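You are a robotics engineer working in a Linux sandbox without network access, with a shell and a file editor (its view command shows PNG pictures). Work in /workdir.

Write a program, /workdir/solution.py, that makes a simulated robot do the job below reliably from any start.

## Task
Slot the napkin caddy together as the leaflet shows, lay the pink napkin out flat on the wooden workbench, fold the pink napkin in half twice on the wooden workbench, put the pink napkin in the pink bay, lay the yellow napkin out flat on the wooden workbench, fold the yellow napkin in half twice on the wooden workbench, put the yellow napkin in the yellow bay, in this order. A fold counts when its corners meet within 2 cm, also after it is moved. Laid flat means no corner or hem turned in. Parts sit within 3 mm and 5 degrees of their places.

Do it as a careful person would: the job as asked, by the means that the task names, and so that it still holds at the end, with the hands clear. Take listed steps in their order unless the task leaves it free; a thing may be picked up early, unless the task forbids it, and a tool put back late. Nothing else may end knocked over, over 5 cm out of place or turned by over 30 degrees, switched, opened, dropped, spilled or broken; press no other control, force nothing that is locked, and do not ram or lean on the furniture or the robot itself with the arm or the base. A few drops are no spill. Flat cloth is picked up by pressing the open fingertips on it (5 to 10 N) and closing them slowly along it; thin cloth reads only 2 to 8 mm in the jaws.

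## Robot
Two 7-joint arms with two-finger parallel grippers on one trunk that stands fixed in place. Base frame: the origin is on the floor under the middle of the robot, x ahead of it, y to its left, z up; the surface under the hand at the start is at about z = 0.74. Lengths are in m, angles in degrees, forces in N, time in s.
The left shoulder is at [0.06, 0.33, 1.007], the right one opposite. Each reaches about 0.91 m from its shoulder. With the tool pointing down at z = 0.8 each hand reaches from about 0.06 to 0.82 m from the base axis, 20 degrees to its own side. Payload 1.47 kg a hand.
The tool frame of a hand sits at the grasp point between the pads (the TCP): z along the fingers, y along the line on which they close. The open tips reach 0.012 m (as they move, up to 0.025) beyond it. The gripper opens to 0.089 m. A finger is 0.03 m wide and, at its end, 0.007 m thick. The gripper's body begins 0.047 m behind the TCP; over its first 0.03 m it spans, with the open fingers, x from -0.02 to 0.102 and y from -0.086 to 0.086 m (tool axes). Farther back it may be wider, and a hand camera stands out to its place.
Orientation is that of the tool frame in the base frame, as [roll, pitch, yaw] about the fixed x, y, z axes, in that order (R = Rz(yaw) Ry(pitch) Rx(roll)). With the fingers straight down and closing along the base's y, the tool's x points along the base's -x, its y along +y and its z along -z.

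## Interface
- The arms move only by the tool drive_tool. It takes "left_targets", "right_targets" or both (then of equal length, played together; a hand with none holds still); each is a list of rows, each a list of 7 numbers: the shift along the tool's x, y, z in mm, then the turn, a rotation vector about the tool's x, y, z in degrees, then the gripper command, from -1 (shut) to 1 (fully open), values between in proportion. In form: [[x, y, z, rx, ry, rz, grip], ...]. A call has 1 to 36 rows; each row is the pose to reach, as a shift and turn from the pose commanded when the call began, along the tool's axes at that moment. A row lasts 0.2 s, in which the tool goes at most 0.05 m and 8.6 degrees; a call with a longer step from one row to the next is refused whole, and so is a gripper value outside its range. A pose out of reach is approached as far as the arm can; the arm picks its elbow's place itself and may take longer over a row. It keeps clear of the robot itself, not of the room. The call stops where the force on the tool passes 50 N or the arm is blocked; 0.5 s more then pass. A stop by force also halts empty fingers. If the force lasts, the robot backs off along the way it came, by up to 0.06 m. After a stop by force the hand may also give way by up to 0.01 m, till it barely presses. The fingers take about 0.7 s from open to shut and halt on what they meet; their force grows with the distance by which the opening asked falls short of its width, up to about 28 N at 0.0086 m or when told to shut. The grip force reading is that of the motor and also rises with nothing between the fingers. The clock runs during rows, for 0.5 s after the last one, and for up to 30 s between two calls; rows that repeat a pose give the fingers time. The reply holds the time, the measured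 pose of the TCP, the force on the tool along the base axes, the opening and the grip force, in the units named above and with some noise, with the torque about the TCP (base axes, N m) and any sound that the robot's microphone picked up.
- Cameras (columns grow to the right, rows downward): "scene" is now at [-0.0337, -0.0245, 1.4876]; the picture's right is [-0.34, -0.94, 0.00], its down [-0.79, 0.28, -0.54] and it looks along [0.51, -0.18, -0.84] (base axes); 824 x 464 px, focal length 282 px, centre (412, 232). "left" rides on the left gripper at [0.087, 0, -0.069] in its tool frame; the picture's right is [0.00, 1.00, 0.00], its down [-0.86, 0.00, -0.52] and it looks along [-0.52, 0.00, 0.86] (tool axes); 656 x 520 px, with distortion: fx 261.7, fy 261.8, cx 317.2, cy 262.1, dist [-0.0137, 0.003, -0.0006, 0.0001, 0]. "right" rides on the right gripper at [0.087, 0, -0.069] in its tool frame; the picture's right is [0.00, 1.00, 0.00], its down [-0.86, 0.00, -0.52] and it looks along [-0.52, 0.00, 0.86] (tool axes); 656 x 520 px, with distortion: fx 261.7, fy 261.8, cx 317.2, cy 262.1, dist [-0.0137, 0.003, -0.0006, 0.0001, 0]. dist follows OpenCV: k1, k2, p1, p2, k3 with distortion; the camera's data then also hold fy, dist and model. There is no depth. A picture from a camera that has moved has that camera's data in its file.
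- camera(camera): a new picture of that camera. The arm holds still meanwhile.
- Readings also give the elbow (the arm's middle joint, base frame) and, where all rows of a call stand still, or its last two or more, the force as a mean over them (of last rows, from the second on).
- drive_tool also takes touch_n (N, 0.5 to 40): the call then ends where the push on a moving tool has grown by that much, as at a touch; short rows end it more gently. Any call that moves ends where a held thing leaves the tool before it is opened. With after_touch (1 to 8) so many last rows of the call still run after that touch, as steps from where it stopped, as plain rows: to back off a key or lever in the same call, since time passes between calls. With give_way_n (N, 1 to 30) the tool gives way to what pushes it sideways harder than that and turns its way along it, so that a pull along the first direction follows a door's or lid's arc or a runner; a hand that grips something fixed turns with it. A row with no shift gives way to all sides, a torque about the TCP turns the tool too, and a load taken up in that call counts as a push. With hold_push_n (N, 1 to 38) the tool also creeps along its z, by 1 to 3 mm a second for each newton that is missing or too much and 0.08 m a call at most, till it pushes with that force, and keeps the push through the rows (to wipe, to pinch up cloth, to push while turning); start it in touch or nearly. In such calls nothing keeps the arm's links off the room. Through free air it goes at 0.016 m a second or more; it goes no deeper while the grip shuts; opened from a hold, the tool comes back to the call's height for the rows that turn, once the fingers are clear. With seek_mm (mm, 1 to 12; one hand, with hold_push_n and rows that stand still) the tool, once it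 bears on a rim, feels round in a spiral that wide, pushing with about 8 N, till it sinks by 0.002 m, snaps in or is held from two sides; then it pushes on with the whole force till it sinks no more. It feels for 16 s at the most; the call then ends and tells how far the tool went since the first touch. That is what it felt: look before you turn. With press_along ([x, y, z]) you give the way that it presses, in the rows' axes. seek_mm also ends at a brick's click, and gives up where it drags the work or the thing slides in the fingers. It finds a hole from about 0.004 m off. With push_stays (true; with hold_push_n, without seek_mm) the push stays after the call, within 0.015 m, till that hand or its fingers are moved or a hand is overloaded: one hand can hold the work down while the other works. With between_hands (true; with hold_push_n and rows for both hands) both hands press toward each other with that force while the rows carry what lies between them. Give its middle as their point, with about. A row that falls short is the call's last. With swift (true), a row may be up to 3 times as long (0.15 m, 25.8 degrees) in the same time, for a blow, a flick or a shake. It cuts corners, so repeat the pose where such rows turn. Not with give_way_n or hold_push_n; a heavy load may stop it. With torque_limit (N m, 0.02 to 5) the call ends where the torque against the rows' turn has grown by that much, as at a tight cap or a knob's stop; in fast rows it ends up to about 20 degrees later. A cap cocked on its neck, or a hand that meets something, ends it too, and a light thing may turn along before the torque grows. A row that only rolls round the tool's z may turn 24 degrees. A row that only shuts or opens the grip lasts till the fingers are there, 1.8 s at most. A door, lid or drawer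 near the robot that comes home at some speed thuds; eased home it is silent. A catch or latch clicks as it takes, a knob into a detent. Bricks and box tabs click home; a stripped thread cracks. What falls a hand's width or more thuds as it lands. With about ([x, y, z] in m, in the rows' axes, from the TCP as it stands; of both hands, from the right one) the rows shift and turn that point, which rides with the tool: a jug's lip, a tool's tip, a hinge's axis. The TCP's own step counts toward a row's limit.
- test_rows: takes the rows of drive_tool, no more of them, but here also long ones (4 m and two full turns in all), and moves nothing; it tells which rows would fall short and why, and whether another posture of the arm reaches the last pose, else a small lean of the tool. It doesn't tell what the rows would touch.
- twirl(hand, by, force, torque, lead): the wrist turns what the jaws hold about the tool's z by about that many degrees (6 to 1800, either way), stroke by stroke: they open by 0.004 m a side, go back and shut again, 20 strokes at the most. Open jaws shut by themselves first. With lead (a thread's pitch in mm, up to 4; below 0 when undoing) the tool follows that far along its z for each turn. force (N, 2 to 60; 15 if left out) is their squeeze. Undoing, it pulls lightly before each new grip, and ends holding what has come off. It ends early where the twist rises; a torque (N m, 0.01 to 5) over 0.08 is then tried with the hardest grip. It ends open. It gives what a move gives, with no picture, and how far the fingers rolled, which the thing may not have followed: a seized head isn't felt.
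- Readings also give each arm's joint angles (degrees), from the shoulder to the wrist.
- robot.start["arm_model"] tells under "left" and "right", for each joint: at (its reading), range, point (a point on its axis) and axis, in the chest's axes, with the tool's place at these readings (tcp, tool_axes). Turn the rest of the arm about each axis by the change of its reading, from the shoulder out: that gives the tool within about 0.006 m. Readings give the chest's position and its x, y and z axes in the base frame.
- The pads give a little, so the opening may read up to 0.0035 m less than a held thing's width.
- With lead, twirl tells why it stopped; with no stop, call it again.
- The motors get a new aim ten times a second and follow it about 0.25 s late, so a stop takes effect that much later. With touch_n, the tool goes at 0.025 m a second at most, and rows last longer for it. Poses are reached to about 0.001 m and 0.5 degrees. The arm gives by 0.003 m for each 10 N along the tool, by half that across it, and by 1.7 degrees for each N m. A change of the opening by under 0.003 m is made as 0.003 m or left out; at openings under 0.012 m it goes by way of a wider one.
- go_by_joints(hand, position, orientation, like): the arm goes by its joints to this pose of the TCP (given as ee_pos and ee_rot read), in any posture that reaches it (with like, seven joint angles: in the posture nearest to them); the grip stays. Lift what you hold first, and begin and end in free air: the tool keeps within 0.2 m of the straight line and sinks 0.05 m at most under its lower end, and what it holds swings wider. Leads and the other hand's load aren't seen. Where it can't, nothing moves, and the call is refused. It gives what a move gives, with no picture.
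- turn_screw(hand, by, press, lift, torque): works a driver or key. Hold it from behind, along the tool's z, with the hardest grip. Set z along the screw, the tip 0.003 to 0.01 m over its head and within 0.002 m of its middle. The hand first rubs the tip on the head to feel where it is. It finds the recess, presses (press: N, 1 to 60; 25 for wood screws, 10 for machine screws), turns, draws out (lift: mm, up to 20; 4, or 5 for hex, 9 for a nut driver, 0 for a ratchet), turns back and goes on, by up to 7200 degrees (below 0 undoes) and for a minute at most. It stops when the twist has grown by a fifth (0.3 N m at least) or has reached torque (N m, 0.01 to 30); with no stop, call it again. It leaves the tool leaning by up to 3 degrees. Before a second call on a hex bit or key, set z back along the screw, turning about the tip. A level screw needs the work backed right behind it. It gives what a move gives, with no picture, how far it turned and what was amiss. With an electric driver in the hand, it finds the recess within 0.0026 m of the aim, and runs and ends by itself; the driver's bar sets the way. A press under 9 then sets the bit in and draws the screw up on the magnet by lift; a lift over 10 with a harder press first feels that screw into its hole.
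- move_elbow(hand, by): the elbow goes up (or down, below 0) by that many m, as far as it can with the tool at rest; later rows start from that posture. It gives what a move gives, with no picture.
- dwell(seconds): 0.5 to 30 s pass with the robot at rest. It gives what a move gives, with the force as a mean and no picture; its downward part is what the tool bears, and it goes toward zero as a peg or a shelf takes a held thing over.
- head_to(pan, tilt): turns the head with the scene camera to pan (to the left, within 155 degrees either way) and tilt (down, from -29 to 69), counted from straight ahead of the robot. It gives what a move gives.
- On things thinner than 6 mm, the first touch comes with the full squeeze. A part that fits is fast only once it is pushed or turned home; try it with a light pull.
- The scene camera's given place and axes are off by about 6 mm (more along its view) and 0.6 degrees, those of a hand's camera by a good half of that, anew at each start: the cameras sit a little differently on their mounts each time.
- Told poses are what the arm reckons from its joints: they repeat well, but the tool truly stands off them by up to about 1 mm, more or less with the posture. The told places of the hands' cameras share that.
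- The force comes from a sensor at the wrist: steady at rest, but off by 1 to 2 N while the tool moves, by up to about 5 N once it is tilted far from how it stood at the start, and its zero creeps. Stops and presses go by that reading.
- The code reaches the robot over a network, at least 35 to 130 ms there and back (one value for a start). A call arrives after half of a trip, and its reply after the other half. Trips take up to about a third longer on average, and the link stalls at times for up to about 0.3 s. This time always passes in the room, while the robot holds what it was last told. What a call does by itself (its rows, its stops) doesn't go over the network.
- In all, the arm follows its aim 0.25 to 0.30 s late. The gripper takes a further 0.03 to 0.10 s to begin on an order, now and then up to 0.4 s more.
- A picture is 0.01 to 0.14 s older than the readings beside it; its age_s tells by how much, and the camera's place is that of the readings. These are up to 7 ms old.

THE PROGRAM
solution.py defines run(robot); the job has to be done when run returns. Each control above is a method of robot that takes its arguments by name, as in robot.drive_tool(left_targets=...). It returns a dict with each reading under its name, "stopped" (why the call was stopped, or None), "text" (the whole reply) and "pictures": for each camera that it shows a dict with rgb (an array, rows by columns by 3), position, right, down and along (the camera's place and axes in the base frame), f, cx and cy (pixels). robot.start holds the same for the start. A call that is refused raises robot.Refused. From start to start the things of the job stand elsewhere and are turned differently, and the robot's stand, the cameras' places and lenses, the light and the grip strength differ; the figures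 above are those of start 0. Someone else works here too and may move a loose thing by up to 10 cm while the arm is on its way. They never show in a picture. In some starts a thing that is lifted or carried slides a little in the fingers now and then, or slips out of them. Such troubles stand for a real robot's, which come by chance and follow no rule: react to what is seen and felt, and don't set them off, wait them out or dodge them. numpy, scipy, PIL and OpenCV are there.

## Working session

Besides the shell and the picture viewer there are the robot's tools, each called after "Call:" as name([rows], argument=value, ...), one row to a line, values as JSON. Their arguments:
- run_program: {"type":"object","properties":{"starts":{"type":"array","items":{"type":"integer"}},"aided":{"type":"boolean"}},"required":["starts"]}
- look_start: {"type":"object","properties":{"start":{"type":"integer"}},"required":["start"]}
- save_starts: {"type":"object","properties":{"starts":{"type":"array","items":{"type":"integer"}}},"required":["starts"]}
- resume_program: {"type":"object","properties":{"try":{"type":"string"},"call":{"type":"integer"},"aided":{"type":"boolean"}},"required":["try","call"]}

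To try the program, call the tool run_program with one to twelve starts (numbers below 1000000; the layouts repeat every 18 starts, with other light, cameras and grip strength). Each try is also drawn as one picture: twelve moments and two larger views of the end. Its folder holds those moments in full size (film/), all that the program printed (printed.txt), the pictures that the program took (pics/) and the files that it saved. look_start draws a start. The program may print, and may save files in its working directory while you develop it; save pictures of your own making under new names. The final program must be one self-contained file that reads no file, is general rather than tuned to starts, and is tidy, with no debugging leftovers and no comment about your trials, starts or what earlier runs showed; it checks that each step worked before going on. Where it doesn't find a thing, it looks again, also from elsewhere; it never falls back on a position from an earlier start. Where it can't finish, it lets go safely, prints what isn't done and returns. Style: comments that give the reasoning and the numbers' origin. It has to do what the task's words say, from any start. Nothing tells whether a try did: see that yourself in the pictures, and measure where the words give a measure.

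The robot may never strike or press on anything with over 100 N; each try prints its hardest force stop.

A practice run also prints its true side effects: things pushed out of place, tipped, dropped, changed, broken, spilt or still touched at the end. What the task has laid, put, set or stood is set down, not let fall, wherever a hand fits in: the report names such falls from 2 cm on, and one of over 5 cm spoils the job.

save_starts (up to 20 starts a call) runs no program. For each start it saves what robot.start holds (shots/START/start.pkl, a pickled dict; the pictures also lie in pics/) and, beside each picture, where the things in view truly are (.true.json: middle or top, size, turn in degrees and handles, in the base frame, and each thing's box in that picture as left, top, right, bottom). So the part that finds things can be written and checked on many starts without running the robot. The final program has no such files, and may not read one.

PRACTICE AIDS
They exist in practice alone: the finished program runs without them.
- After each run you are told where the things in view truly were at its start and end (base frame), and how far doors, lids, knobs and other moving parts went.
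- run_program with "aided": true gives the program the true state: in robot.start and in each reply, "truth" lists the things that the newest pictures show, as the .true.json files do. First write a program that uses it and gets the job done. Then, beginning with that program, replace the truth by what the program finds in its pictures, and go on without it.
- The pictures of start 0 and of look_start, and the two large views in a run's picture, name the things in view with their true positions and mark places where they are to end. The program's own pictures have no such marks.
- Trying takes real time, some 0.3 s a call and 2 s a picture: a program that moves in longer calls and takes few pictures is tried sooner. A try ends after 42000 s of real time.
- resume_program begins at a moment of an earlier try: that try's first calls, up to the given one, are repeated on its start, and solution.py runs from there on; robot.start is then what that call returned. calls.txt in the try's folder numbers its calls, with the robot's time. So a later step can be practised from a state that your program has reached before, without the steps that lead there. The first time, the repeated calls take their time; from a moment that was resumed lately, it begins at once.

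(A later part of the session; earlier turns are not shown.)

```bash
cd /workdir/dev; cat p5_assembly.py
```

```text
BENCH_MIDDLE, BENCH_HALF = (0.55, -0.2), np.array([0.4, 0.8])      # all that the arms can work on
LOOKOUTS = [("right", (0.5, -0.3)), ("left", (0.5, 0.1)), ("right", (0.45, -0.65))]
OVER_PARTS = 0.89           # fingertips reach 0.025 lower, and the tallest part stands up to 0.848


def nearer_hand(xy):
    return min(HANDS, key=lambda h: np.linalg.norm(SHOULDER[h] - xy[:2]))


def places_to_try(worker, shape, last=None):
    """Where a thing may be: where it last was, else as the head sees it, else as the hands see it from high up."""
    if last is not None:
        yield last
    worker.park(*HANDS)
    yield search(worker.view("scene"), shape, BENCH_MIDDLE, BENCH_HALF, 0.005)[0]
    for hand, xy in LOOKOUTS:
        found, score = search(worker.look(hand, xy, 0.42, wound(hand, xy, 180)), shape, xy, np.array([0.35, 0.5]))
        if score > 0.5:
            yield found


def from_above(worker, frame, height, hand=None):
    """A picture of a thing with its length across the picture, where the lens sees farthest."""
    hand = hand or nearer_hand(frame.xy)
    return worker.look(hand, frame.xy, height, wound(hand, frame.xy, frame.yaw + 90, 180))


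def base_in(view, guess):
    """The base as this picture shows it, or None. It is searched for anew if it isn't at the guess."""
    for attempt in range(2):
        frame, points = fit(view, BASE, guess)
        # Of 316 edge points, a hand with a part in it still leaves over 130 in view, on both bays.
        if len(points) > 110 and min((points[:, 0] > 0).sum(), (points[:, 0] < 0).sum()) > 25:
            return frame
        if attempt == 0:
            guess, _ = search(view, BASE, guess.xy, 0.32)
    return None


def find_caddy(worker, hand=None):
    for guess in places_to_try(worker, BASE, worker.caddy):
        view = from_above(worker, guess, 0.3, hand)
        found = base_in(view, guess)
        if found is not None:
            worker.caddy = found
            return view
    raise Failed("the caddy's base was not found")


def calibrate_cameras(worker):
    """Each hand looks at the base from several sides and heights, also off its middle, or a turn of the
    camera could not be told from a turn of the base. If it is moved meanwhile, the pictures disagree."""
    plan = {"left": ((-0.12, 0.1, 90, 0.32), (0.12, 0.12, 90, 0.32), (0, 0, 90, 0.18), (0, 0.05, 15, 0.3), (0, 0.15, 185, 0.28)),
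            "right": ((0.12, 0, -90, 0.3), (-0.12, 0, -90, 0.3), (0, 0, -90, 0.18), (0, -0.12, -180, 0.28), (0, 0, -270, 0.28))}
    for _ in range(3):
        find_caddy(worker)
        views = [worker.look(hand, worker.caddy.xy + [x, y], height, yaw) for hand in HANDS for x, y, yaw, height in plan[hand]]
        base, mounts, strain = calibrate(views, worker.caddy)
        log('CAL', base.origin, base.yaw, mounts, strain)
        if strain < 1.5:
            worker.mounts.update(mounts)
            worker.caddy = Frame.level(base.xy, BASE_Z, base.yaw)
            return
    raise Failed("the hand cameras could not be calibrated")


def find_side(worker):
    """A side that stands beside the base, with its grooves toward its frame's +y."""
    for guess in places_to_try(worker, SIDE, worker.last_seen.get(SIDE)):
        view = from_above(worker, guess, 0.28)
        guess, _ = search(view, SIDE, guess.xy, 0.3, 0.003)
        frame, points = max((fit(view, SIDE, guess.nudged([0, 0, 0, 0, 0, turn])) for turn in (0, 180)), key=lambda f: len(f[1]))
        log('side', frame.origin, frame.yaw, len(points))
        if len(points) > 0.65 * len(SIDE.edges) and abs(worker.caddy.into(frame.origin)[1]) > SIDE_Y + 0.01:
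            worker.last_seen[SIDE] = frame
            return frame
    raise Failed("a side was not found")


def board_in(view, shape, guess, reach):
    """A board that stands in its tray near the guess, or None. Both faces of its top must show
    farther out than the cleats that hold it, which would else pass for a board."""
    frame, _ = fit(view, shape, guess, reaches=(reach, 0.005, 0.003))
    top = edge_hits(view, shape, frame, 0.003)[0]
    top = top[(top[:, 2] > 0) & (np.abs(top[:, 0]) > 0.04)]
    log(shape.name, frame.origin, frame.yaw, (top[:, 1] > 0).sum(), (top[:, 1] < 0).sum())
    return frame if min((top[:, 1] > 0).sum(), (top[:, 1] < 0).sum()) > 6 else None


def find_board(worker, shape):
    """The divider, or the nearer of the end boards that are left in the tray."""
    for guess in places_to_try(worker, DIVIDER, worker.last_seen.get(DIVIDER)):
        xy = guess.xy - [BOARD_PITCH, 0]
        hand = nearer_hand(xy)
        inward = 90 if hand == "left" else -90          # the camera leads, which saves reach
        view = worker.look(hand, xy, 0.34, inward)
        tray, score = search(view, BOARD_TRAY, xy, 0.25)
        log('tray', tray.origin, tray.yaw, score)
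        if score < 0.65:
            continue
        slots = [tray.nudged([1000 * BOARD_PITCH * k, 0, 0, 0, 0, 90]) for k in (-1, 0, 1)]
        worker.last_seen[DIVIDER] = slots[2]
        for slot in slots[2:] if shape is DIVIDER else slots[:2]:
            view = worker.look(hand, slot.xy, 0.27, inward + wrap(slot.yaw - 90, 180))
            frame = board_in(view, shape, slot, 0.018)
            if frame is not None:
                return frame
    raise Failed("the " + shape.name + " was not found")


def grip_pose(hand, shape, frame, flip, pitch, gap=0.0):
    """Over a part's middle, with the fingertips 20 mm down its faces."""
    return pose(frame.xy, frame.origin[2] + shape.height + 0.005, wound(hand, frame.xy, frame.yaw + flip), pitch, 0, gap)


def sighting_place(caddy, shape, target, camera_side):
    """Where a held part stands out against the base: a side over the bays, a board with the end
    that is under the camera over the pink one. Its underside then clears the sides by 13 mm."""
    if shape is SIDE:
        spot = caddy.out(caddy.into(target.origin) * [1, 0.6, 1])
    else:
        spot = caddy.out([-0.07, 0, 0]) - 0.06 * np.append(unit(camera_side[:2]), 0)
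    return Frame(spot + [0, 0, 0.045], target.axes)


def choose_grip(caddy, shape, source, targets):
    """The place, hand, way round and lean with which the arm reaches all it has to, as upright as may be."""
    options = []
    for target, hand, flip, pitch in itertools.product(targets, HANDS, (0, 180), (0, 10, 20, 30, 40, 50)):
        sighted = sighting_place(caddy, shape, target, -direction(target.yaw + flip))
        poses = [grip_pose(hand, shape, frame, flip, pitch) for frame in (source, sighted, target)]
        if all(reachable(hand, pose(q, z, *q[3:]), 0.04) for q in poses for z in (q[2], TRAVEL_Z)):
            winding = max(abs(q[3] - wrist_middle(hand, q)) for q in poses)
            spare = min(reach_left(hand, q) for q in poses)
            cost = pitch + np.abs(np.diff([q[3] for q in poses])).sum() / 4 + winding / 20 - 200 * min(spare, 0.05)
            options.append((cost, len(options), (target, hand, flip, pitch)))
    if not options:
        raise Failed("no hand reaches both the " + shape.name + " and its place")
    return min(options)[2]


class Carried:
    """A rigid part in a hand."""

    def __init__(self, worker, hand, shape, frame):
        self.worker, self.hand, self.shape = worker, hand, shape
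        self.taken_at = worker.aim[hand].copy()
        self.seen_at(frame)

    def seen_at(self, frame):
        self.part, self.tool = frame, self.worker.tool(self.hand)

    def frame(self):
        return self.part.carried(self.tool, self.worker.tool(self.hand))

    def held(self):
        return abs(self.worker.opening(self.hand) - self.shape.thickness) < 0.003

    def pose_for(self, frame):
        """The hand's pose that brings the part to a frame."""
        tool = self.tool.carried(self.part, frame)
        yaw, pitch, roll = Rotation.from_matrix(tool.axes @ FINGERS_DOWN).as_euler("ZYX", degrees=True)
        return pose(tool.xy, tool.origin[2], wound(self.hand, tool.xy, yaw), pitch, -roll, 0)

    def bring(self, goal, height):
        self.worker.go(self.hand, pose(z=height), pose(goal, height, *goal[3:]), goal, goal, goal, step=0.03)
        return self.held()


def take_part(worker, hand, shape, frame, flip, pitch):
    """Looks once more from just above, then grips and lifts a little. Returns None if that fails."""
    worker.park(other(hand))
    grip = grip_pose(hand, shape, frame, flip, pitch, 0.03)
    worker.travel({hand: pose(grip, OVER_PARTS, *grip[3:])})
    view = worker.view(hand)
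    if shape is SIDE:
        frame, points = fit(view, SIDE, frame)
        frame = frame if len(points) > 90 else None
    else:
        frame = board_in(view, shape, frame, 0.008)
    if frame is None:
        return None
    grip = grip_pose(hand, shape, frame, flip, pitch, 0.03)
    worker.go(hand, pose(grip, OVER_PARTS, *grip[3:]))
    if not worker.go(hand, grip, step=0.01, touch_n=8):
        worker.still({hand: [0, 0]})
        part = Carried(worker, hand, shape, frame)
        if part.held():
            worker.shift(hand, [0, 0, 0.02], step=0.01)
        if part.held():
            return part
    worker.still({hand: [0.03]})
    worker.go(hand, pose(z=OVER_PARTS))
    return None


def sight(part, place):
    """Measures the held part and the base in one picture, so that the camera's own error drops out."""
    worker, hand, shape = part.worker, part.hand, part.shape
    model = SIDE if shape is SIDE else board_shape(shape.name, shape.height, "teal" if shape is DIVIDER else "wood on pink")
    for _ in range(4):
        target = place(worker.caddy)
        camera_side = tool_axes(part.pose_for(target))[:, 0]
        if not part.bring(part.pose_for(sighting_place(worker.caddy, shape, target, camera_side)), TRAVEL_Z):
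            return False
        view = worker.view(hand)
        base = base_in(view, worker.caddy)
        if base is None:
            worker.go(hand, pose(z=1.02), pose(), pose())
            worker.caddy = base_in(worker.view(hand), worker.caddy) or worker.caddy
            continue
        moved = np.linalg.norm(base.xy - worker.caddy.xy)
        log('base', (worker.caddy.into(base.origin) * 1000).round(2), base.yaw - worker.caddy.yaw)
        worker.caddy = base
        if moved < 0.015:
            # The pads fix a part across its thickness; along them it may have slid.
            doubt = (10, 1, 3, 0, 3, 0.5) if shape is SIDE else (10, 1, 0, 0, 0, 0.5)
            found, points = fit(view, model, part.frame(), doubt, (0.012 if shape is SIDE else 0.006, 0.003, 0.0012))
            log('held', (part.frame().into(found.origin) * 1000).round(2), Rotation.from_matrix(part.frame().axes.T @ found.axes).as_rotvec(degrees=True).round(2), len(points), (np.abs(points[:, 0]) > 0.087).sum())
            if len(points) > 30:
                part.seen_at(found)
            return True
    return False


def caught_ends(shape, off):
    """Which ends of a part land on the rim if it is off by (along, across, across at an end through a
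    turn). Grooves leave 0.5 mm each way; the dowels' round tips guide a hole in from a little farther."""
    ends = np.array([-1, 1])
    along, across = off[..., :1], np.abs(off[..., 1:2] + ends * off[..., 2:])
    return np.hypot(along, across) > 0.0008 if shape is SIDE else (ends * along > 0.0005) | (across > 0.0005)


def feel_in(part, seat):
    """Dips the part 2 mm into its joints, no more: on a rim it would tip in the pads. Force and torque tell
    which end is caught, that rules out guesses at the true seat, and the best one left is tried next."""
    worker, hand = part.worker, part.hand
    rim = DOWEL_HEIGHT if part.shape is SIDE else SIDE.height
    along, across, _ = turn_z(seat[3]).T
    to_pose = np.zeros((3, 7))
    to_pose[0, :3], to_pose[1, :3], to_pose[2, 3] = along, across, np.degrees(1 / BAY_X)
    guesses = np.random.default_rng(0).normal(0, [0.0009, 0.0008, 0.0005], (1500, 3))
    odds, aim = np.ones(len(guesses)), np.zeros(3)
    for _ in range(8):
        above = seat + aim @ to_pose + pose((0, 0), rim + 0.011, 0, 0, 0, 0)
        worker.go(hand, pose(z=max(above[2], worker.aim[hand][2])), pose(above, KEEP, *above[3:]), above, above, above, step=0.03)
        force, torque = worker.force(hand), worker.torque(hand)
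        for height in (0.008, 0.005, 0.002, 0, -0.0022):      # from high up, since it may have slid down in the pads
            worker.go(hand, pose(z=seat[2] + rim + height), pose(), pose(), pose())
            push = (worker.force(hand) - force)[2]
            if push > 1.3:              # three times the noise of a reading at rest
                break
        else:
            return True
        lever = -(worker.torque(hand) - torque) @ across / push
        off = worker.at(hand) - seat
        off = np.array([off[:3] @ along, off[:3] @ across, np.radians(off[3]) * BAY_X])
        log('caught', (aim * 1000).round(2), (off * 1000).round(2), height, push, lever)
        odds *= np.where((caught_ends(part.shape, off - guesses) == [lever < 0.035, lever > -0.035]).all(1), 1, 0.05)
        aim = guesses[(~caught_ends(part.shape, guesses[:, None] - guesses).any(2) @ odds).argmax()]
    return False


def press_home(part, seat):
    """Down to the base and a firm push. True if the part got there, give or take a slide in the pads:
    with one end left on a rim, its middle would stop at least 12 mm high."""
    worker, hand = part.worker, part.hand
    worker.go(hand, pose(z=seat[2] - 0.004), step=0.004, touch_n=8)
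    log('down', (worker.at(hand) - seat) * [1000, 1000, 1000, 1, 1, 1, 1])
    if worker.at(hand)[2] - seat[2] > 0.0105:
        return False
    worker.still({hand: [0] * 4}, hold_push_n=12, press_along=(tool_axes(seat).T @ [0, 0, -1]).tolist())
    return part.held()


def put_back(part):
    """Stands a part where it came from, which also sets it straight for the next grip. If it
    stops high, it is on a cleat, and the hand tries a little to either side."""
    worker, hand, goal = part.worker, part.hand, part.taken_at
    for aside in (0, 0.0015, -0.0015, 0.003, -0.003):
        above = pose(goal[:2] + aside * direction(goal[3] + 90), goal[2] + 0.04, *goal[3:])
        if not part.held() or not part.bring(above, above[2] if aside else TRAVEL_Z):
            break
        worker.go(hand, pose(z=goal[2] - 0.012), step=0.004, touch_n=5)
        log('back', (worker.at(hand) - goal)[2] * 1000)
        if worker.at(hand)[2] < goal[2] + 0.012:
            break
    worker.still({hand: [0.03]})
    worker.go(hand, pose(z=TRAVEL_Z))


def check_top(worker, hand, shape, place):
    """Presses on a part's top with the shut fingertips: that seats it and measures its height."""
    touching = BASE_Z + shape.height + TIP_REACH
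    worker.go(hand, pose(z=touching + 0.02))
    upright = pose(place.xy, touching + 0.012, worker.aim[hand][3], 0, 0, 0.03)
    if not reachable(hand, upright):
        worker.park(hand)
        hand = other(hand)
        upright[3] = wound(hand, place.xy, place.yaw, 180)
    worker.travel({hand: upright})
    worker.still({hand: [0]})
    for force in (10, 25):
        worker.go(hand, pose(z=touching - 0.008), step=0.004, touch_n=force)
        proud = worker.at(hand)[2] - touching
        log('top', proud * 1000)
        if proud < 0.002:
            break
    worker.go(hand, pose(z=OVER_PARTS + 0.01))
    if abs(proud) > 0.003:
        raise Failed("the %s stands %.0f mm off its seat" % (shape.name, proud * 1000))


def fit_part(worker, shape, source, places):
    """Takes a part and seats it at one of the places (functions of the base's frame), which it returns."""
    targets = [place(worker.caddy) for place in places]
    target, hand, flip, pitch = choose_grip(worker.caddy, shape, source, targets)
    place = places[targets.index(target)]
    log('GRIP', shape.name, hand, flip, pitch)
    part = take_part(worker, hand, shape, source, flip, pitch)
    if part is None:
        return None
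    for _ in range(2):
        if not sight(part, place):
            break
        seat = part.pose_for(place(worker.caddy))
        if feel_in(part, seat) and press_home(part, seat):
            worker.still({hand: [0.03]})
            check_top(worker, hand, shape, place(worker.caddy))
            return place
    put_back(part)
    return None


def assemble(worker):
    """The leaflet's order: both sides with their grooves inward, both end boards, then the divider."""
    def at(x, y, yaw):
        return lambda base: base.nudged([1000 * x, 1000 * y, 0, 0, 0, yaw])

    steps = ((SIDE, [(0, -SIDE_Y, [0]), (0, SIDE_Y, [180])]),
             (END_BOARD, [(END_X, 0, [90, -90]), (-END_X, 0, [90, -90])]),
             (DIVIDER, [(0, 0, [90, -90])]))
    for shape, spots in steps:
        failures = 0
        while spots:
            source = find_side(worker) if shape is SIDE else find_board(worker, shape)
            places = {at(x, y, yaw): (x, y, yaws) for x, y, yaws in spots for yaw in yaws}
            done = fit_part(worker, shape, source, list(places))
            if done:
                spots.remove(places[done])
            else:
                failures += 1
                if failures > 4:
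                    raise Failed("the " + shape.name + " could not be fitted")
                find_caddy(worker)
```

```bash
cd /workdir/dev; cat p4_shapes.py; cat mock.py; cat sum.py
```

```text
# Sizes of the caddy's parts and trays, measured on close pictures. Each thing's frame lies in the
# middle of its underside, with x along its length; the base's x points from the pink bay to the yellow.
BASE_Z = BENCH + 0.008      # top of the base, on which the parts end up
TRAY_Z = BENCH + 0.006      # floors of the trays
BAY_X = 0.0835              # bay middles, dowels and holes lie this far from the middle
SIDE_Y = 0.087              # a side's middle plane, from the base's axis
DOWEL_HEIGHT = 0.022        # where a dowel's tip has its full width
END_X = 0.167               # the end grooves
BOARD_PITCH = 0.06          # spacing of the boards in their tray

# Weights of red, green and blue that make a thing brighter than what lies round it.
CONTRAST = {"pink": (1, -1, 0), "yellow": (0.5, 0.5, -1), "white": (0, 0.5, 0.5), "grey": (-1, 0, 1),
            "teal": (-1, 1, 0), "wood on grey": (1, 0, -1), "wood on pink": (-1, 2, -1)}


def box(x, y, half_x, half_y):
    return np.array([x, y]) + np.array([[-1, -1], [1, -1], [1, 1], [-1, 1]]) * [half_x, half_y]


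def edge(corners, height, contrast, spacing=0.004, closed=True):
    """Rows of (point, tangent, contrast weights) along a line that has the thing on its left."""
    ends = np.roll(corners, -1, 0) if closed else corners[1:]
    rows = []
    for a, b in zip(corners, ends):
        count = max(1, int(np.linalg.norm(b - a) / spacing))
        for t in (np.arange(count) + 1) / (count + 1):
            x, y = a + t * (b - a)
            rows.append([x, y, height(x) if callable(height) else height, *unit(b - a), 0, *CONTRAST[contrast]])
    return np.array(rows)


class Shape:
    """How a thing looks from above: coloured patches to search for, and edges to measure by."""

    def __init__(self, name, z, edges, patches=(), top=0.0, height=0.0, thickness=0.0):
        self.name, self.z, self.edges = name, z, np.vstack(edges)
        self.patches, self.top = patches, top
        self.height, self.thickness = height, thickness


def side_shape():
    """A side with its grooves toward +y: 362 x 12 x 32 mm, grooves 9 x 7 mm, holes of 6.8 mm."""
    inner = [[x + dx, y] for x in (END_X, 0, -END_X) for dx, y in ((0.0045, 0.006), (0.0045, -0.001), (-0.0045, -0.001), (-0.0045, 0.006))]
    outline = np.array([[-0.181, -0.006], [0.181, -0.006], [0.181, 0.006], *inner, [-0.181, 0.006]])
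    holes = [[x, 0] + 0.00345 * direction(np.arange(360, 0, -22.5)).T for x in (-BAY_X, BAY_X)]
    grooves = [edge(np.array(inner[k:k + 4]), 0.032, "white", 0.0015, closed=False) for k in (0, 4, 8)]
    patches = [(("white",), box(0, 0, 0.18, 0.005), 1.0), (("white",), box(0, 0.022, 0.17, 0.005), -0.3),
               (("white",), box(0, -0.022, 0.17, 0.005), -0.3),
               (("white",), box(0.195, 0, 0.01, 0.005), -0.2), (("white",), box(-0.195, 0, 0.01, 0.005), -0.2),
               (("pink", "yellow"), box(0, 0, 0.17, 0.02), -2.0)]
    return Shape("side", TRAY_Z, [edge(outline, 0.032, "white"), *grooves, *(edge(h, 0.032, "white") for h in holes)],
                 patches, top=0.032, height=0.032, thickness=0.012)


def board_shape(name, height, contrast, in_tray=False):
    """A board of 175 x 8 mm whose top is an elliptic arch that drops by 24 mm to the ends.
    In the tray its ends are lost against the rim, so the floor's edges stand in for them."""
    def arch(x):
        return height - 0.024 * (1 - np.sqrt(max(1 - (x / 0.0875) ** 2, 0)))

    def both(start, stop, *style):
        return [edge(np.array([start, stop]) * s, *style, closed=False) for s in (1, -1)]
    faces = both([-0.082, -0.004], [0.082, -0.004], arch, contrast, 0.003)
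    if in_tray:
        ends = both([0.094, -0.022], [0.094, 0.022], 0, "grey", 0.003)
    else:
        ends = both([0.0875, -0.003], [0.0875, 0.003], height - 0.024, contrast, 0.0006)
    patches = [(("teal",), box(0, 0, 0.08, 0.02), 1.0)]         # only the divider is ever searched for by itself
    return Shape(name, TRAY_Z, faces + ends, patches, 0.05, height, 0.008)


BASE = Shape("caddy", BASE_Z,
             [edge(box(-BAY_X, 0, 0.078, 0.081), 0, "pink"), edge(box(BAY_X, 0, 0.078, 0.081), 0, "yellow")],
             [(("pink",), box(-BAY_X, 0, 0.076, 0.079), 0.5), (("yellow",), box(BAY_X, 0, 0.076, 0.079), 0.5),
              (("pink", "yellow"), box(0, 0.095, 0.17, 0.01), -0.2), (("pink", "yellow"), box(0, -0.095, 0.17, 0.01), -0.2)])
SIDE = side_shape()
DIVIDER = board_shape("divider", 0.1, "teal", in_tray=True)
END_BOARD = board_shape("end board", 0.06, "wood on grey", in_tray=True)
# The tray's x runs from the first end board to the divider; the boards stand across it.
BOARD_TRAY = Shape("board tray", TRAY_Z,
                   [edge(box(0, 0, 0.084, 0.094), 0, "grey")],
                   [(("grey", "teal"), box(0, 0, 0.082, 0.094), 0.8), (("teal",), box(0.072, 0, 0.012, 0.085), 0.4),
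                    (("grey",), box(-0.095, 0, 0.01, 0.1), -0.3), (("grey", "teal"), box(-0.02, 0.107, 0.07, 0.01), -0.3),
                    (("grey", "teal"), box(-0.02, -0.107, 0.07, 0.01), -0.3)])


def search(view, shape, centre, half, cell=0.004):
    """Slides and turns a shape's patches over a top view. Returns the best level frame and its score."""
    top = TopView(view, centre, half, shape.z + shape.top, cell)
    masks = colour_masks(top.rgb, top.wood)
    layers = [(np.any([masks[c] for c in colours], 0) & top.seen).astype(np.float32) for colours, _, _ in shape.patches]
    size = int(0.22 / cell)

    def best_at(yaw):
        score = 0
        for layer, (_, corners, weight) in zip(layers, shape.patches):
            kernel = np.zeros((2 * size + 1, 2 * size + 1), np.uint8)
            cells = corners @ turn_z(yaw)[:2, :2].T / cell + size
            cv2.fillPoly(kernel, [np.round(cells[:, ::-1] * 16).astype(np.int32)], 1, shift=4)
            score = score + weight * cv2.filter2D(layer, -1, kernel.astype(np.float32) / kernel.sum(), borderType=cv2.BORDER_CONSTANT)
        where = np.unravel_index(score.argmax(), score.shape)
        return score[where], yaw, top.place(where)

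    rough = max(map(best_at, np.arange(-180, 180, 6.0)), key=lambda found: found[0])
    score, yaw, xy = max(map(best_at, rough[1] + np.arange(-4, 4.5, 1.0)), key=lambda found: found[0])
    return Frame.level(xy, shape.z, yaw), score


def edge_hits(view, shape, frame, reach):
    """Looks across each of a shape's edge points, within reach (m), for the sharpest fall in contrast.
    Returns the points that have one, the pixels where it is, and the edge's normals there."""
    points = frame.out(shape.edges[:, :3])
    pixels = view.project(points)
    along = view.project(points + 0.001 * shape.edges[:, 3:6] @ frame.axes.T) - pixels
    normals = along[:, ::-1] * [-1, 1] / (np.linalg.norm(along, axis=1, keepdims=True) + 1e-9)
    span = np.clip(reach * view.lens[0, 0] / np.linalg.norm(points - view.frame.origin, axis=1), 1.5, 29)
    steps = np.arange(-30, 30.1, 0.2)
    probe = (pixels[:, None] + steps[:, None] * normals[:, None]).astype(np.float32)
    profile = np.einsum("nsc,nc->ns", cv2.remap(view.smooth, probe[..., 0], probe[..., 1], cv2.INTER_CUBIC), shape.edges[:, 6:])
    steps, fall = steps[5:-5], profile[:, :-10] - profile[:, 10:]
    fall[np.abs(steps) > span[:, None]] = 0
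    offset = steps[fall.argmax(1)]
    inside = (pixels > 3).all(1) & (pixels < [view.rgb.shape[1] - 4, min(view.rgb.shape[0] - 4, 460)]).all(1)
    good = inside & (fall.max(1) > 7) & (np.abs(offset) < span - 0.3)     # 7 grey levels: well above the grain
    return shape.edges[good, :3], (pixels + offset[:, None] * normals)[good], normals[good]


def misses(view, frame, hits):
    points, pixels, normals = hits
    return ((view.project(frame.out(points)) - pixels) * normals).sum(1)


def fit(view, shape, frame, doubt=(20, 20, 0, 0, 0, 10), reaches=(0.008, 0.003, 0.0012)):
    """Settles a shape on its edges. doubt tells how far (mm, degrees) each of the frame's six freedoms
    may be off. Returns the frame and the edge points that lie within 0.8 px of the picture's."""
    doubt, change = np.array(doubt, float), np.zeros(6)
    for reach in reaches:
        hits = edge_hits(view, shape, frame.nudged(change * doubt), reach)

        def residual(change):
            return np.concatenate([misses(view, frame.nudged(change * doubt), hits), 0.5 * change])
        change = least_squares(residual, change, loss="cauchy", f_scale=max(0.4, 250 * reach), max_nfev=40).x
    frame = frame.nudged(change * doubt)
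    return frame, hits[0][np.abs(misses(view, frame, hits)) < 0.8]


def calibrate(pictures, base):
    """Finds how each hand's camera really sits on its mount, from several pictures of the base.
    The mounts are off by about 4 mm and 0.4 degrees, each told pose by 0.4 mm and 0.05 degrees.
    Returns the base, the mounts, and the most that any picture had to be shifted (mm)."""
    views, hits = [], []
    for view in pictures:
        own, _ = fit(view, BASE, base, (20, 20, 5, 1, 1, 10), (0.02, 0.008, 0.003))
        found = edge_hits(view, BASE, own, 0.0015)
        good = np.abs(misses(view, own, found)) < 0.8
        if good.sum() > 100:            # a third of the base's edge points
            views.append(view)
            hits.append([part[good] for part in found])
    if min(sum(view.camera == h for view in views) for h in HANDS) < 4:
        return base, None, np.inf
    doubt = np.array([20, 20, 0.3, 0.03, 0.03, 10] + [4, 4, 5, 0.4, 0.4, 0.4] * 2 + [0.4, 0.4, 0.4, 0.05, 0.05, 0.05] * len(views))

    def residual(change):
        values = (change * doubt).reshape(-1, 6)
        frame = base.nudged(values[0])
        for view, own in zip(views, values[3:]):
            view.frame = view.told.nudged(values[1 + HANDS.index(view.camera)]).nudged(own)
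        # Edges are found to 0.2 px, but neighbouring points err alike: each counts as 0.5 px.
        return np.concatenate([misses(view, frame, h) / 0.5 for view, h in zip(views, hits)] + [change])

    values = (least_squares(residual, np.zeros(len(doubt)), max_nfev=15).x * doubt).reshape(-1, 6)
    return base.nudged(values[0]), dict(zip(HANDS, values[1:3])), np.abs(values[3:, :3]).max()
exec(open('/workdir/dev/lib.py').read())
if os.path.exists('/workdir/dev/p9_run.py'): exec(open('/workdir/dev/p9_run.py').read())
LOGS=[]; log=lambda *a:LOGS.append(a)
class Refused(Exception): pass
class Mock:
    Refused=Refused
    def __init__(s):
        s.q={'left':pose((0.3,0.4),1.0,180,0,0,0.089),'right':pose((0.3,-0.4),1.0,-180,0,0,0.089)}; s.start=s.read(); s.worst={}; s.tag=''
    def read(s):
        r={'stopped':None}
        for h,q in s.q.items():
            w=q[3]-wrist_middle(h,q)
            r.update({h+'_ee_pos':q[:3].tolist(),h+'_ee_rot':Rotation.from_matrix(tool_axes(q)).as_euler('xyz',degrees=True).tolist(),h+'_opening':max(q[6],0.003),h+'_contact_force':[0,0,0],h+'_joint angles':[0]*6+[w if h=='left' else -w]})
        return r
    def note(s,h,q):
        for k,v in (('reach',reach_left(h,q)),('room',room_left(h,q)),('wrist',168-abs(q[3]-wrist_middle(h,q)))):
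            if v<s.worst.get((s.tag,h,k),(0,))[0]: s.worst[s.tag,h,k]=(round(v,3),q.round(3))
    def drive_tool(s,**k):
        for h in HANDS:
            rows=k.get(h+'_targets')
            if rows is None: continue
            assert 1<=len(rows)<=36
            q0=s.q[h].copy(); A=tool_axes(q0); P,Rp=q0[:3],A; q=q0
            for r in rows:
                p=q0[:3]+A@np.array(r[:3])/1000; R=A@Rotation.from_rotvec(r[3:6],degrees=True).as_matrix()
                assert np.linalg.norm(p-P)<=0.0501 and np.degrees(Rotation.from_matrix(Rp.T@R).magnitude())<=8.6,(r,s.tag)
                P,Rp=p,R; y,pi,ro=Rotation.from_matrix(R@FINGERS_DOWN).as_euler('ZYX',degrees=True)
                q=pose(p,p[2],q[3]+wrap(y-q[3]),pi,-ro,(r[6]+1)/2*FULL_GAP); s.note(h,q)
            s.q[h]=q
        return s.read()
    def go_by_joints(s,hand,position,orientation,like):
        y,pi,ro=Rotation.from_matrix(Rotation.from_euler('xyz',orientation,degrees=True).as_matrix()@FINGERS_DOWN).as_euler('ZYX',degrees=True)
        near=wrist_middle(hand,position)+(like[6] if hand=='left' else -like[6])
        s.q[hand]=pose(position,position[2],near+wrap(y-near),pi,-ro,s.q[hand][6]); s.note(hand,s.q[hand]); return s.read()
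    def dwell(s,seconds): return s.read()
class Rc:
    def __init__(s,m,size,yaw=0): s.middle=np.array(m,float); s.size=np.array(size,float); s.yaw=yaw; s.ahead=direction(yaw); s.left=direction(yaw+90); s.top=None; s.tips=np.array([[1,1],[1,-1],[-1,1],[-1,-1]])*s.size/2
    def fits(s,*a): return True
    def end_spans(s,a): return np.array([0.127]*2)
if __name__=='x':
  import json
  RealRect=Rectangle
  for n in range(18):
    T=json.load(open(glob.glob(f'shots/{n}/**/*scene*.true.json',recursive=True)[0])); T=T if isinstance(T,list) else T.get('things',T); c=[t for t in T if t['name']=='napkin caddy'][0]
    r=Mock(); w=Worker(r); w.view=lambda cam:None; cyaw=[v for k,v in c.items() if 'turn' in k or 'yaw' in k][0]+90; w.caddy=Frame.level(c['centre'][:2],BASE_Z,cyaw)
    sp=Space(X0[n],X0[n]+0.3,w.caddy.xy[1]+0.37,LEFT[n]); size=[[HALF,NAPKIN]]
    def see_napkin(worker,colour,space,height=0.4):
        xy=worker.last_seen[colour]; worker.look('left',xy,height,wound('left',xy,180)); return Rc(xy,size[0])
    napkin_in_bay=lambda w,c,h:Rc(bay_of(w.caddy,c)[0],[HALF]*2); Rectangle=lambda o,y:o; bench_edge=lambda *a:None; base_in=lambda *a:None
    for col in ('pink','yellow'):
        w.last_seen[col]=sp.middle; sq=Rc(sp.middle,[NAPKIN]*2); size[0]=[HALF,NAPKIN]
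        r.tag='iron'; n0=len(LOGS); [iron(w,st+o*(HALF*1.41 if abs(o[0]*o[1])>0.1 else HALF),o) for st,o in strokes(sq,False)]; ok=[l[1][0] for l in LOGS[n0:] if l[0]=='IRON']
        r.tag='f1'; w.last_seen[col]=sp.middle-[0.064,0]; st=first_fold(w,col,sp,sq)
        r.tag='f2'; sq=second_fold(w,col,sp,st); size[0]=[HALF,HALF]; sq.size=np.array([HALF,HALF])
        r.tag='bay'+col; put_in_bay(w,col,sp,sq)
    print(n,round(cyaw),''.join(ok),[l[1].round(2) for l in LOGS if l[0]=='NOIRON'],{k:v[0] for k,v in r.worst.items()}); LOGS.clear()
import sys,re
# sum.py runs... : one compact line per run
for r in sys.argv[1:]:
    out=[]; pic=''
    for l in open(r+'/log.txt'):
        m=re.match(r'\[[^\]]*c(\d+)\] (.*)',l)
        if not m: continue
        c,t=m.groups(); w=t.split()
        if not w: continue
        if w[0]=='pic': pic=str(int(w[1][1:]))
        elif w[0]=='STATE':
            if w[1]=='seen': out.append('\n  v%s c%s %s'%(pic,c,w[5]))
            elif w[1]!='peek':
                d=re.search(r' d (\[[^\]]*\])',t).group(1); out.append('**%s %s'%(w[1],d.replace(' ','')))
        elif w[0]=='RECT':
            a=re.findall(r'-?[\d.]+',t[4:]); a=[float(x) for x in a]
            if a[3]>110 and a[4]>110 and max(a[5:9])<31: out.append('R(y%.0f %.0fx%.0f g%s b%.0f d%.0f)'%(a[2],a[3],a[4],'/'.join('%.0f'%g for g in a[5:9]),a[9],a[10]))
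        elif w[0]=='PAIR': out.append('%.1f'%float(w[1]))
        elif w[0]=='TWO': out.append(w[1][:4]+'%+.0f'%float(w[-1]))
        elif w[0]=='ONE': out.append('ONE')
        elif w[0] in('PINCH','LIP','OVER','FACE','WIDTH'):
            a=re.findall(r'\d\.\d+',t); out.append(w[0][0].lower()+','.join('%.0f'%(float(x)*(1000 if float(x)>0.1 else 10000)) for x in a))
        elif w[0]=='SPACE': a=re.findall(r'-?\d\.\d+',t); out.append('SPACE '+' '.join('%.3f'%float(x) for x in a[:4]))
        elif w[0] in('IRON','DRAG','SPOILT','FAILED','BAY','NOTE'): out.append(t[:60] if w[0] in('SPOILT','FAILED','NOTE') else w[0])
        elif w[0]=='EDGE': out.append('over%.0f'%(1000*float(w[-1])))
        elif w[0]=='CAL': out.append('CAL%.1f'%float(w[-1]))
        if re.search(r'50 N|blocked|short',t): out.append('!!c%s %s'%(c,t[-70:]))
    print('==',r,' '.join(out).replace('\n ',' |'))
```

```bash
cd /workdir; cat dev/uvw.py; python3 dev/uvw.py runs/054_start1* 2>&1 | head -90
```

```text
import sys,re,ast,numpy as np
# uvw.py runs : B,A,C relative to D in napkin axes (u hem normal out, v free end out, w stack up) at FOLD2, overhang, hand-over, in bay held, in bay
f=lambda v:','.join('%d'%round(x) for x in v)
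s=np.sqrt(.5); ALL={}
for r in sys.argv[1:]:
    rec=None
    for l in open(r+'/log.txt'):
        if ' BAY ' in l: a=[float(x) for x in re.findall(r'-?[\d.]+(?:e-?\d+)?',l.split('BAY')[1])]; yaw,roll=a[7],a[9]
        if ' FACE ' in l: face=float(l.split('FACE')[1])
        if ' pic v' in l: pic=int(l.split('pic v')[1][:3])
        m=re.search(r'STATE (\w+).* d \[[^\]]*\] (\[\[.*\]\])',l)
        if not m: continue
        t=m.group(1); c=np.array(ast.literal_eval(m.group(2)))*1000
        if t=='FLAT':
            far=np.argsort(-c[:,0]); o=sorted(far[:2],key=lambda i:-c[i,1])+sorted(far[2:],key=lambda i:-c[i,1]); rec=None
        if t=='FOLD2': rec={'f2':(c[o],(-1,0,0),(0,-1,0))}
        elif rec is None: continue
        elif t=='seen': rec['edge']=(c[o],(0,1,0),(-1,0,0))
        elif t=='peek' and 'over' not in rec: rec['over']=(c[o],(0,s,s),(0,-s,s))
        elif t in('peek','INBAY'):
            u=np.array([np.cos(np.radians(yaw)),np.sin(np.radians(yaw)),0]); v=-np.sign(roll)*np.array([np.sin(np.radians(yaw)),-np.cos(np.radians(yaw)),0])
            rec['held' if t=='peek' else 'bay']=(c[o],u,v)
            if t=='INBAY':
                fl=np.cross(u,v)[2]<0
                print(r[-3:],'v%d'%pic,'FLIP' if fl else 'same','%.1f'%(face*1000),end=' ')
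                for k,(cc,u,v) in rec.items():
                    M=np.array([u,v,np.cross(u,v)]); d=(cc[[1,0,2]]-cc[3])@M.T
                    print('|',k,' '.join(f(x) for x in d),end=' '); ALL.setdefault((fl,k),[]).append(d)
                print(); rec=None
for k,v in sorted(ALL.items(),key=lambda kv:kv[0][0]): print(k,len(v),'median B A C',' '.join(f(x) for x in np.median(v,0)))
120 v80 FLIP 3.0 | f2 5,2,0 -4,17,0 -7,21,7 | edge 7,3,3 0,18,9 -2,21,15 | over 12,4,0 4,16,-1 4,18,0 | held 10,11,0 6,14,-16 9,22,-10 | bay 9,12,10 6,26,3 10,28,13 
121 v59 FLIP 3.1 | f2 -3,0,4 -9,5,3 -8,4,12 | edge 2,1,10 -4,6,12 -3,5,20 | over -1,2,0 -7,7,1 -4,4,1 | held 5,15,3 1,16,0 4,20,6 | bay 5,8,12 1,11,13 4,9,14 
121 v79 FLIP 3.1 | f2 -3,3,2 -13,7,10 -29,1,16 | edge -3,3,4 -12,7,14 -29,1,19 | over -1,2,1 -6,6,1 -115,-135,86 | held -1,13,2 -9,22,5 -44,-167,23 | bay -6,9,1 -13,10,6 -45,-200,-15 
122 v71 FLIP 3.3 | f2 3,-6,0 1,6,8 14,-7,6 | edge 2,-6,0 2,5,8 11,-11,6 | over 3,-1,0 1,1,1 16,-14,0 | held 8,1,5 5,10,3 19,7,20 | bay 5,0,0 5,7,4 22,-13,-2 
123 v90 FLIP 3.1 | f2 -2,2,0 -6,5,-1 -8,3,7 | edge -2,2,0 -6,5,-1 -8,3,7 | over -4,-1,0 -7,3,0 -8,-1,1 | held 2,3,2 0,11,4 0,12,6 | bay 0,2,1 1,2,3 2,2,4 
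124 v84 FLIP 3.6 | f2 -3,2,6 -12,8,1 -18,5,16 | edge -1,1,6 -11,9,4 -16,6,21 | over 0,1,1 -6,8,1 -13,6,2 | held -2,5,1 -7,2,-5 -12,16,10 | bay 0,2,5 -5,8,2 -4,5,6 
128 v79 FLIP 3.3 | f2 5,3,7 -16,-10,3 -1,-13,17 | edge 5,3,9 -15,-11,6 0,-13,18 | over 6,1,2 -12,-13,0 5,-11,1 | held 9,9,5 -6,-2,13 6,15,32 | bay 7,3,10 -7,-8,8 15,-9,13 
129 v73 FLIP 3.1 | f2 -1,0,6 -12,8,5 -10,8,6 | edge 2,1,13 -8,9,14 -6,8,14 | over 1,1,0 -11,11,1 -8,6,1 | held 22,41,8 14,40,0 23,42,6 | bay 3,6,5 -7,15,5 2,10,6 
130 v81 FLIP 3.3 | f2 1,2,0 -9,6,5 -8,4,12 | edge 4,3,4 -4,6,13 -1,0,21 | over 1,1,1 -8,4,1 -1,-3,2 | held 15,17,5 6,23,3 12,25,13 | bay 12,3,10 4,7,15 11,1,17 
131 v85 FLIP 3.1 | f2 -1,1,1 -2,6,1 -4,3,12 | edge 1,1,3 0,6,4 0,2,17 | over 1,-1,0 1,6,1 1,0,1 | held 2,6,1 3,10,-3 8,22,14 | bay 1,3,1 2,9,0 10,1,5 
131 v103 FLIP 3.1 | f2 -4,0,10 -13,11,4 -19,5,7 | edge -3,-1,12 -13,9,8 -16,-1,11 | over -1,-1,0 -11,8,1 -14,-3,1 | held -3,13,9 -9,15,1 -11,13,11 | bay -4,2,7 -12,12,7 -14,2,7 
(np.True_, 'f2') 11 median B A C -1,2,2 -9,6,3 -8,4,12
(np.True_, 'edge') 11 median B A C 2,1,4 -6,6,8 -3,2,17
(np.True_, 'over') 11 median B A C 1,1,0 -7,6,1 -4,-1,1
(np.True_, 'held') 11 median B A C 5,11,3 1,14,1 6,16,11
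(np.True_, 'bay') 11 median B A C 3,3,5 1,9,5 4,2,6
```

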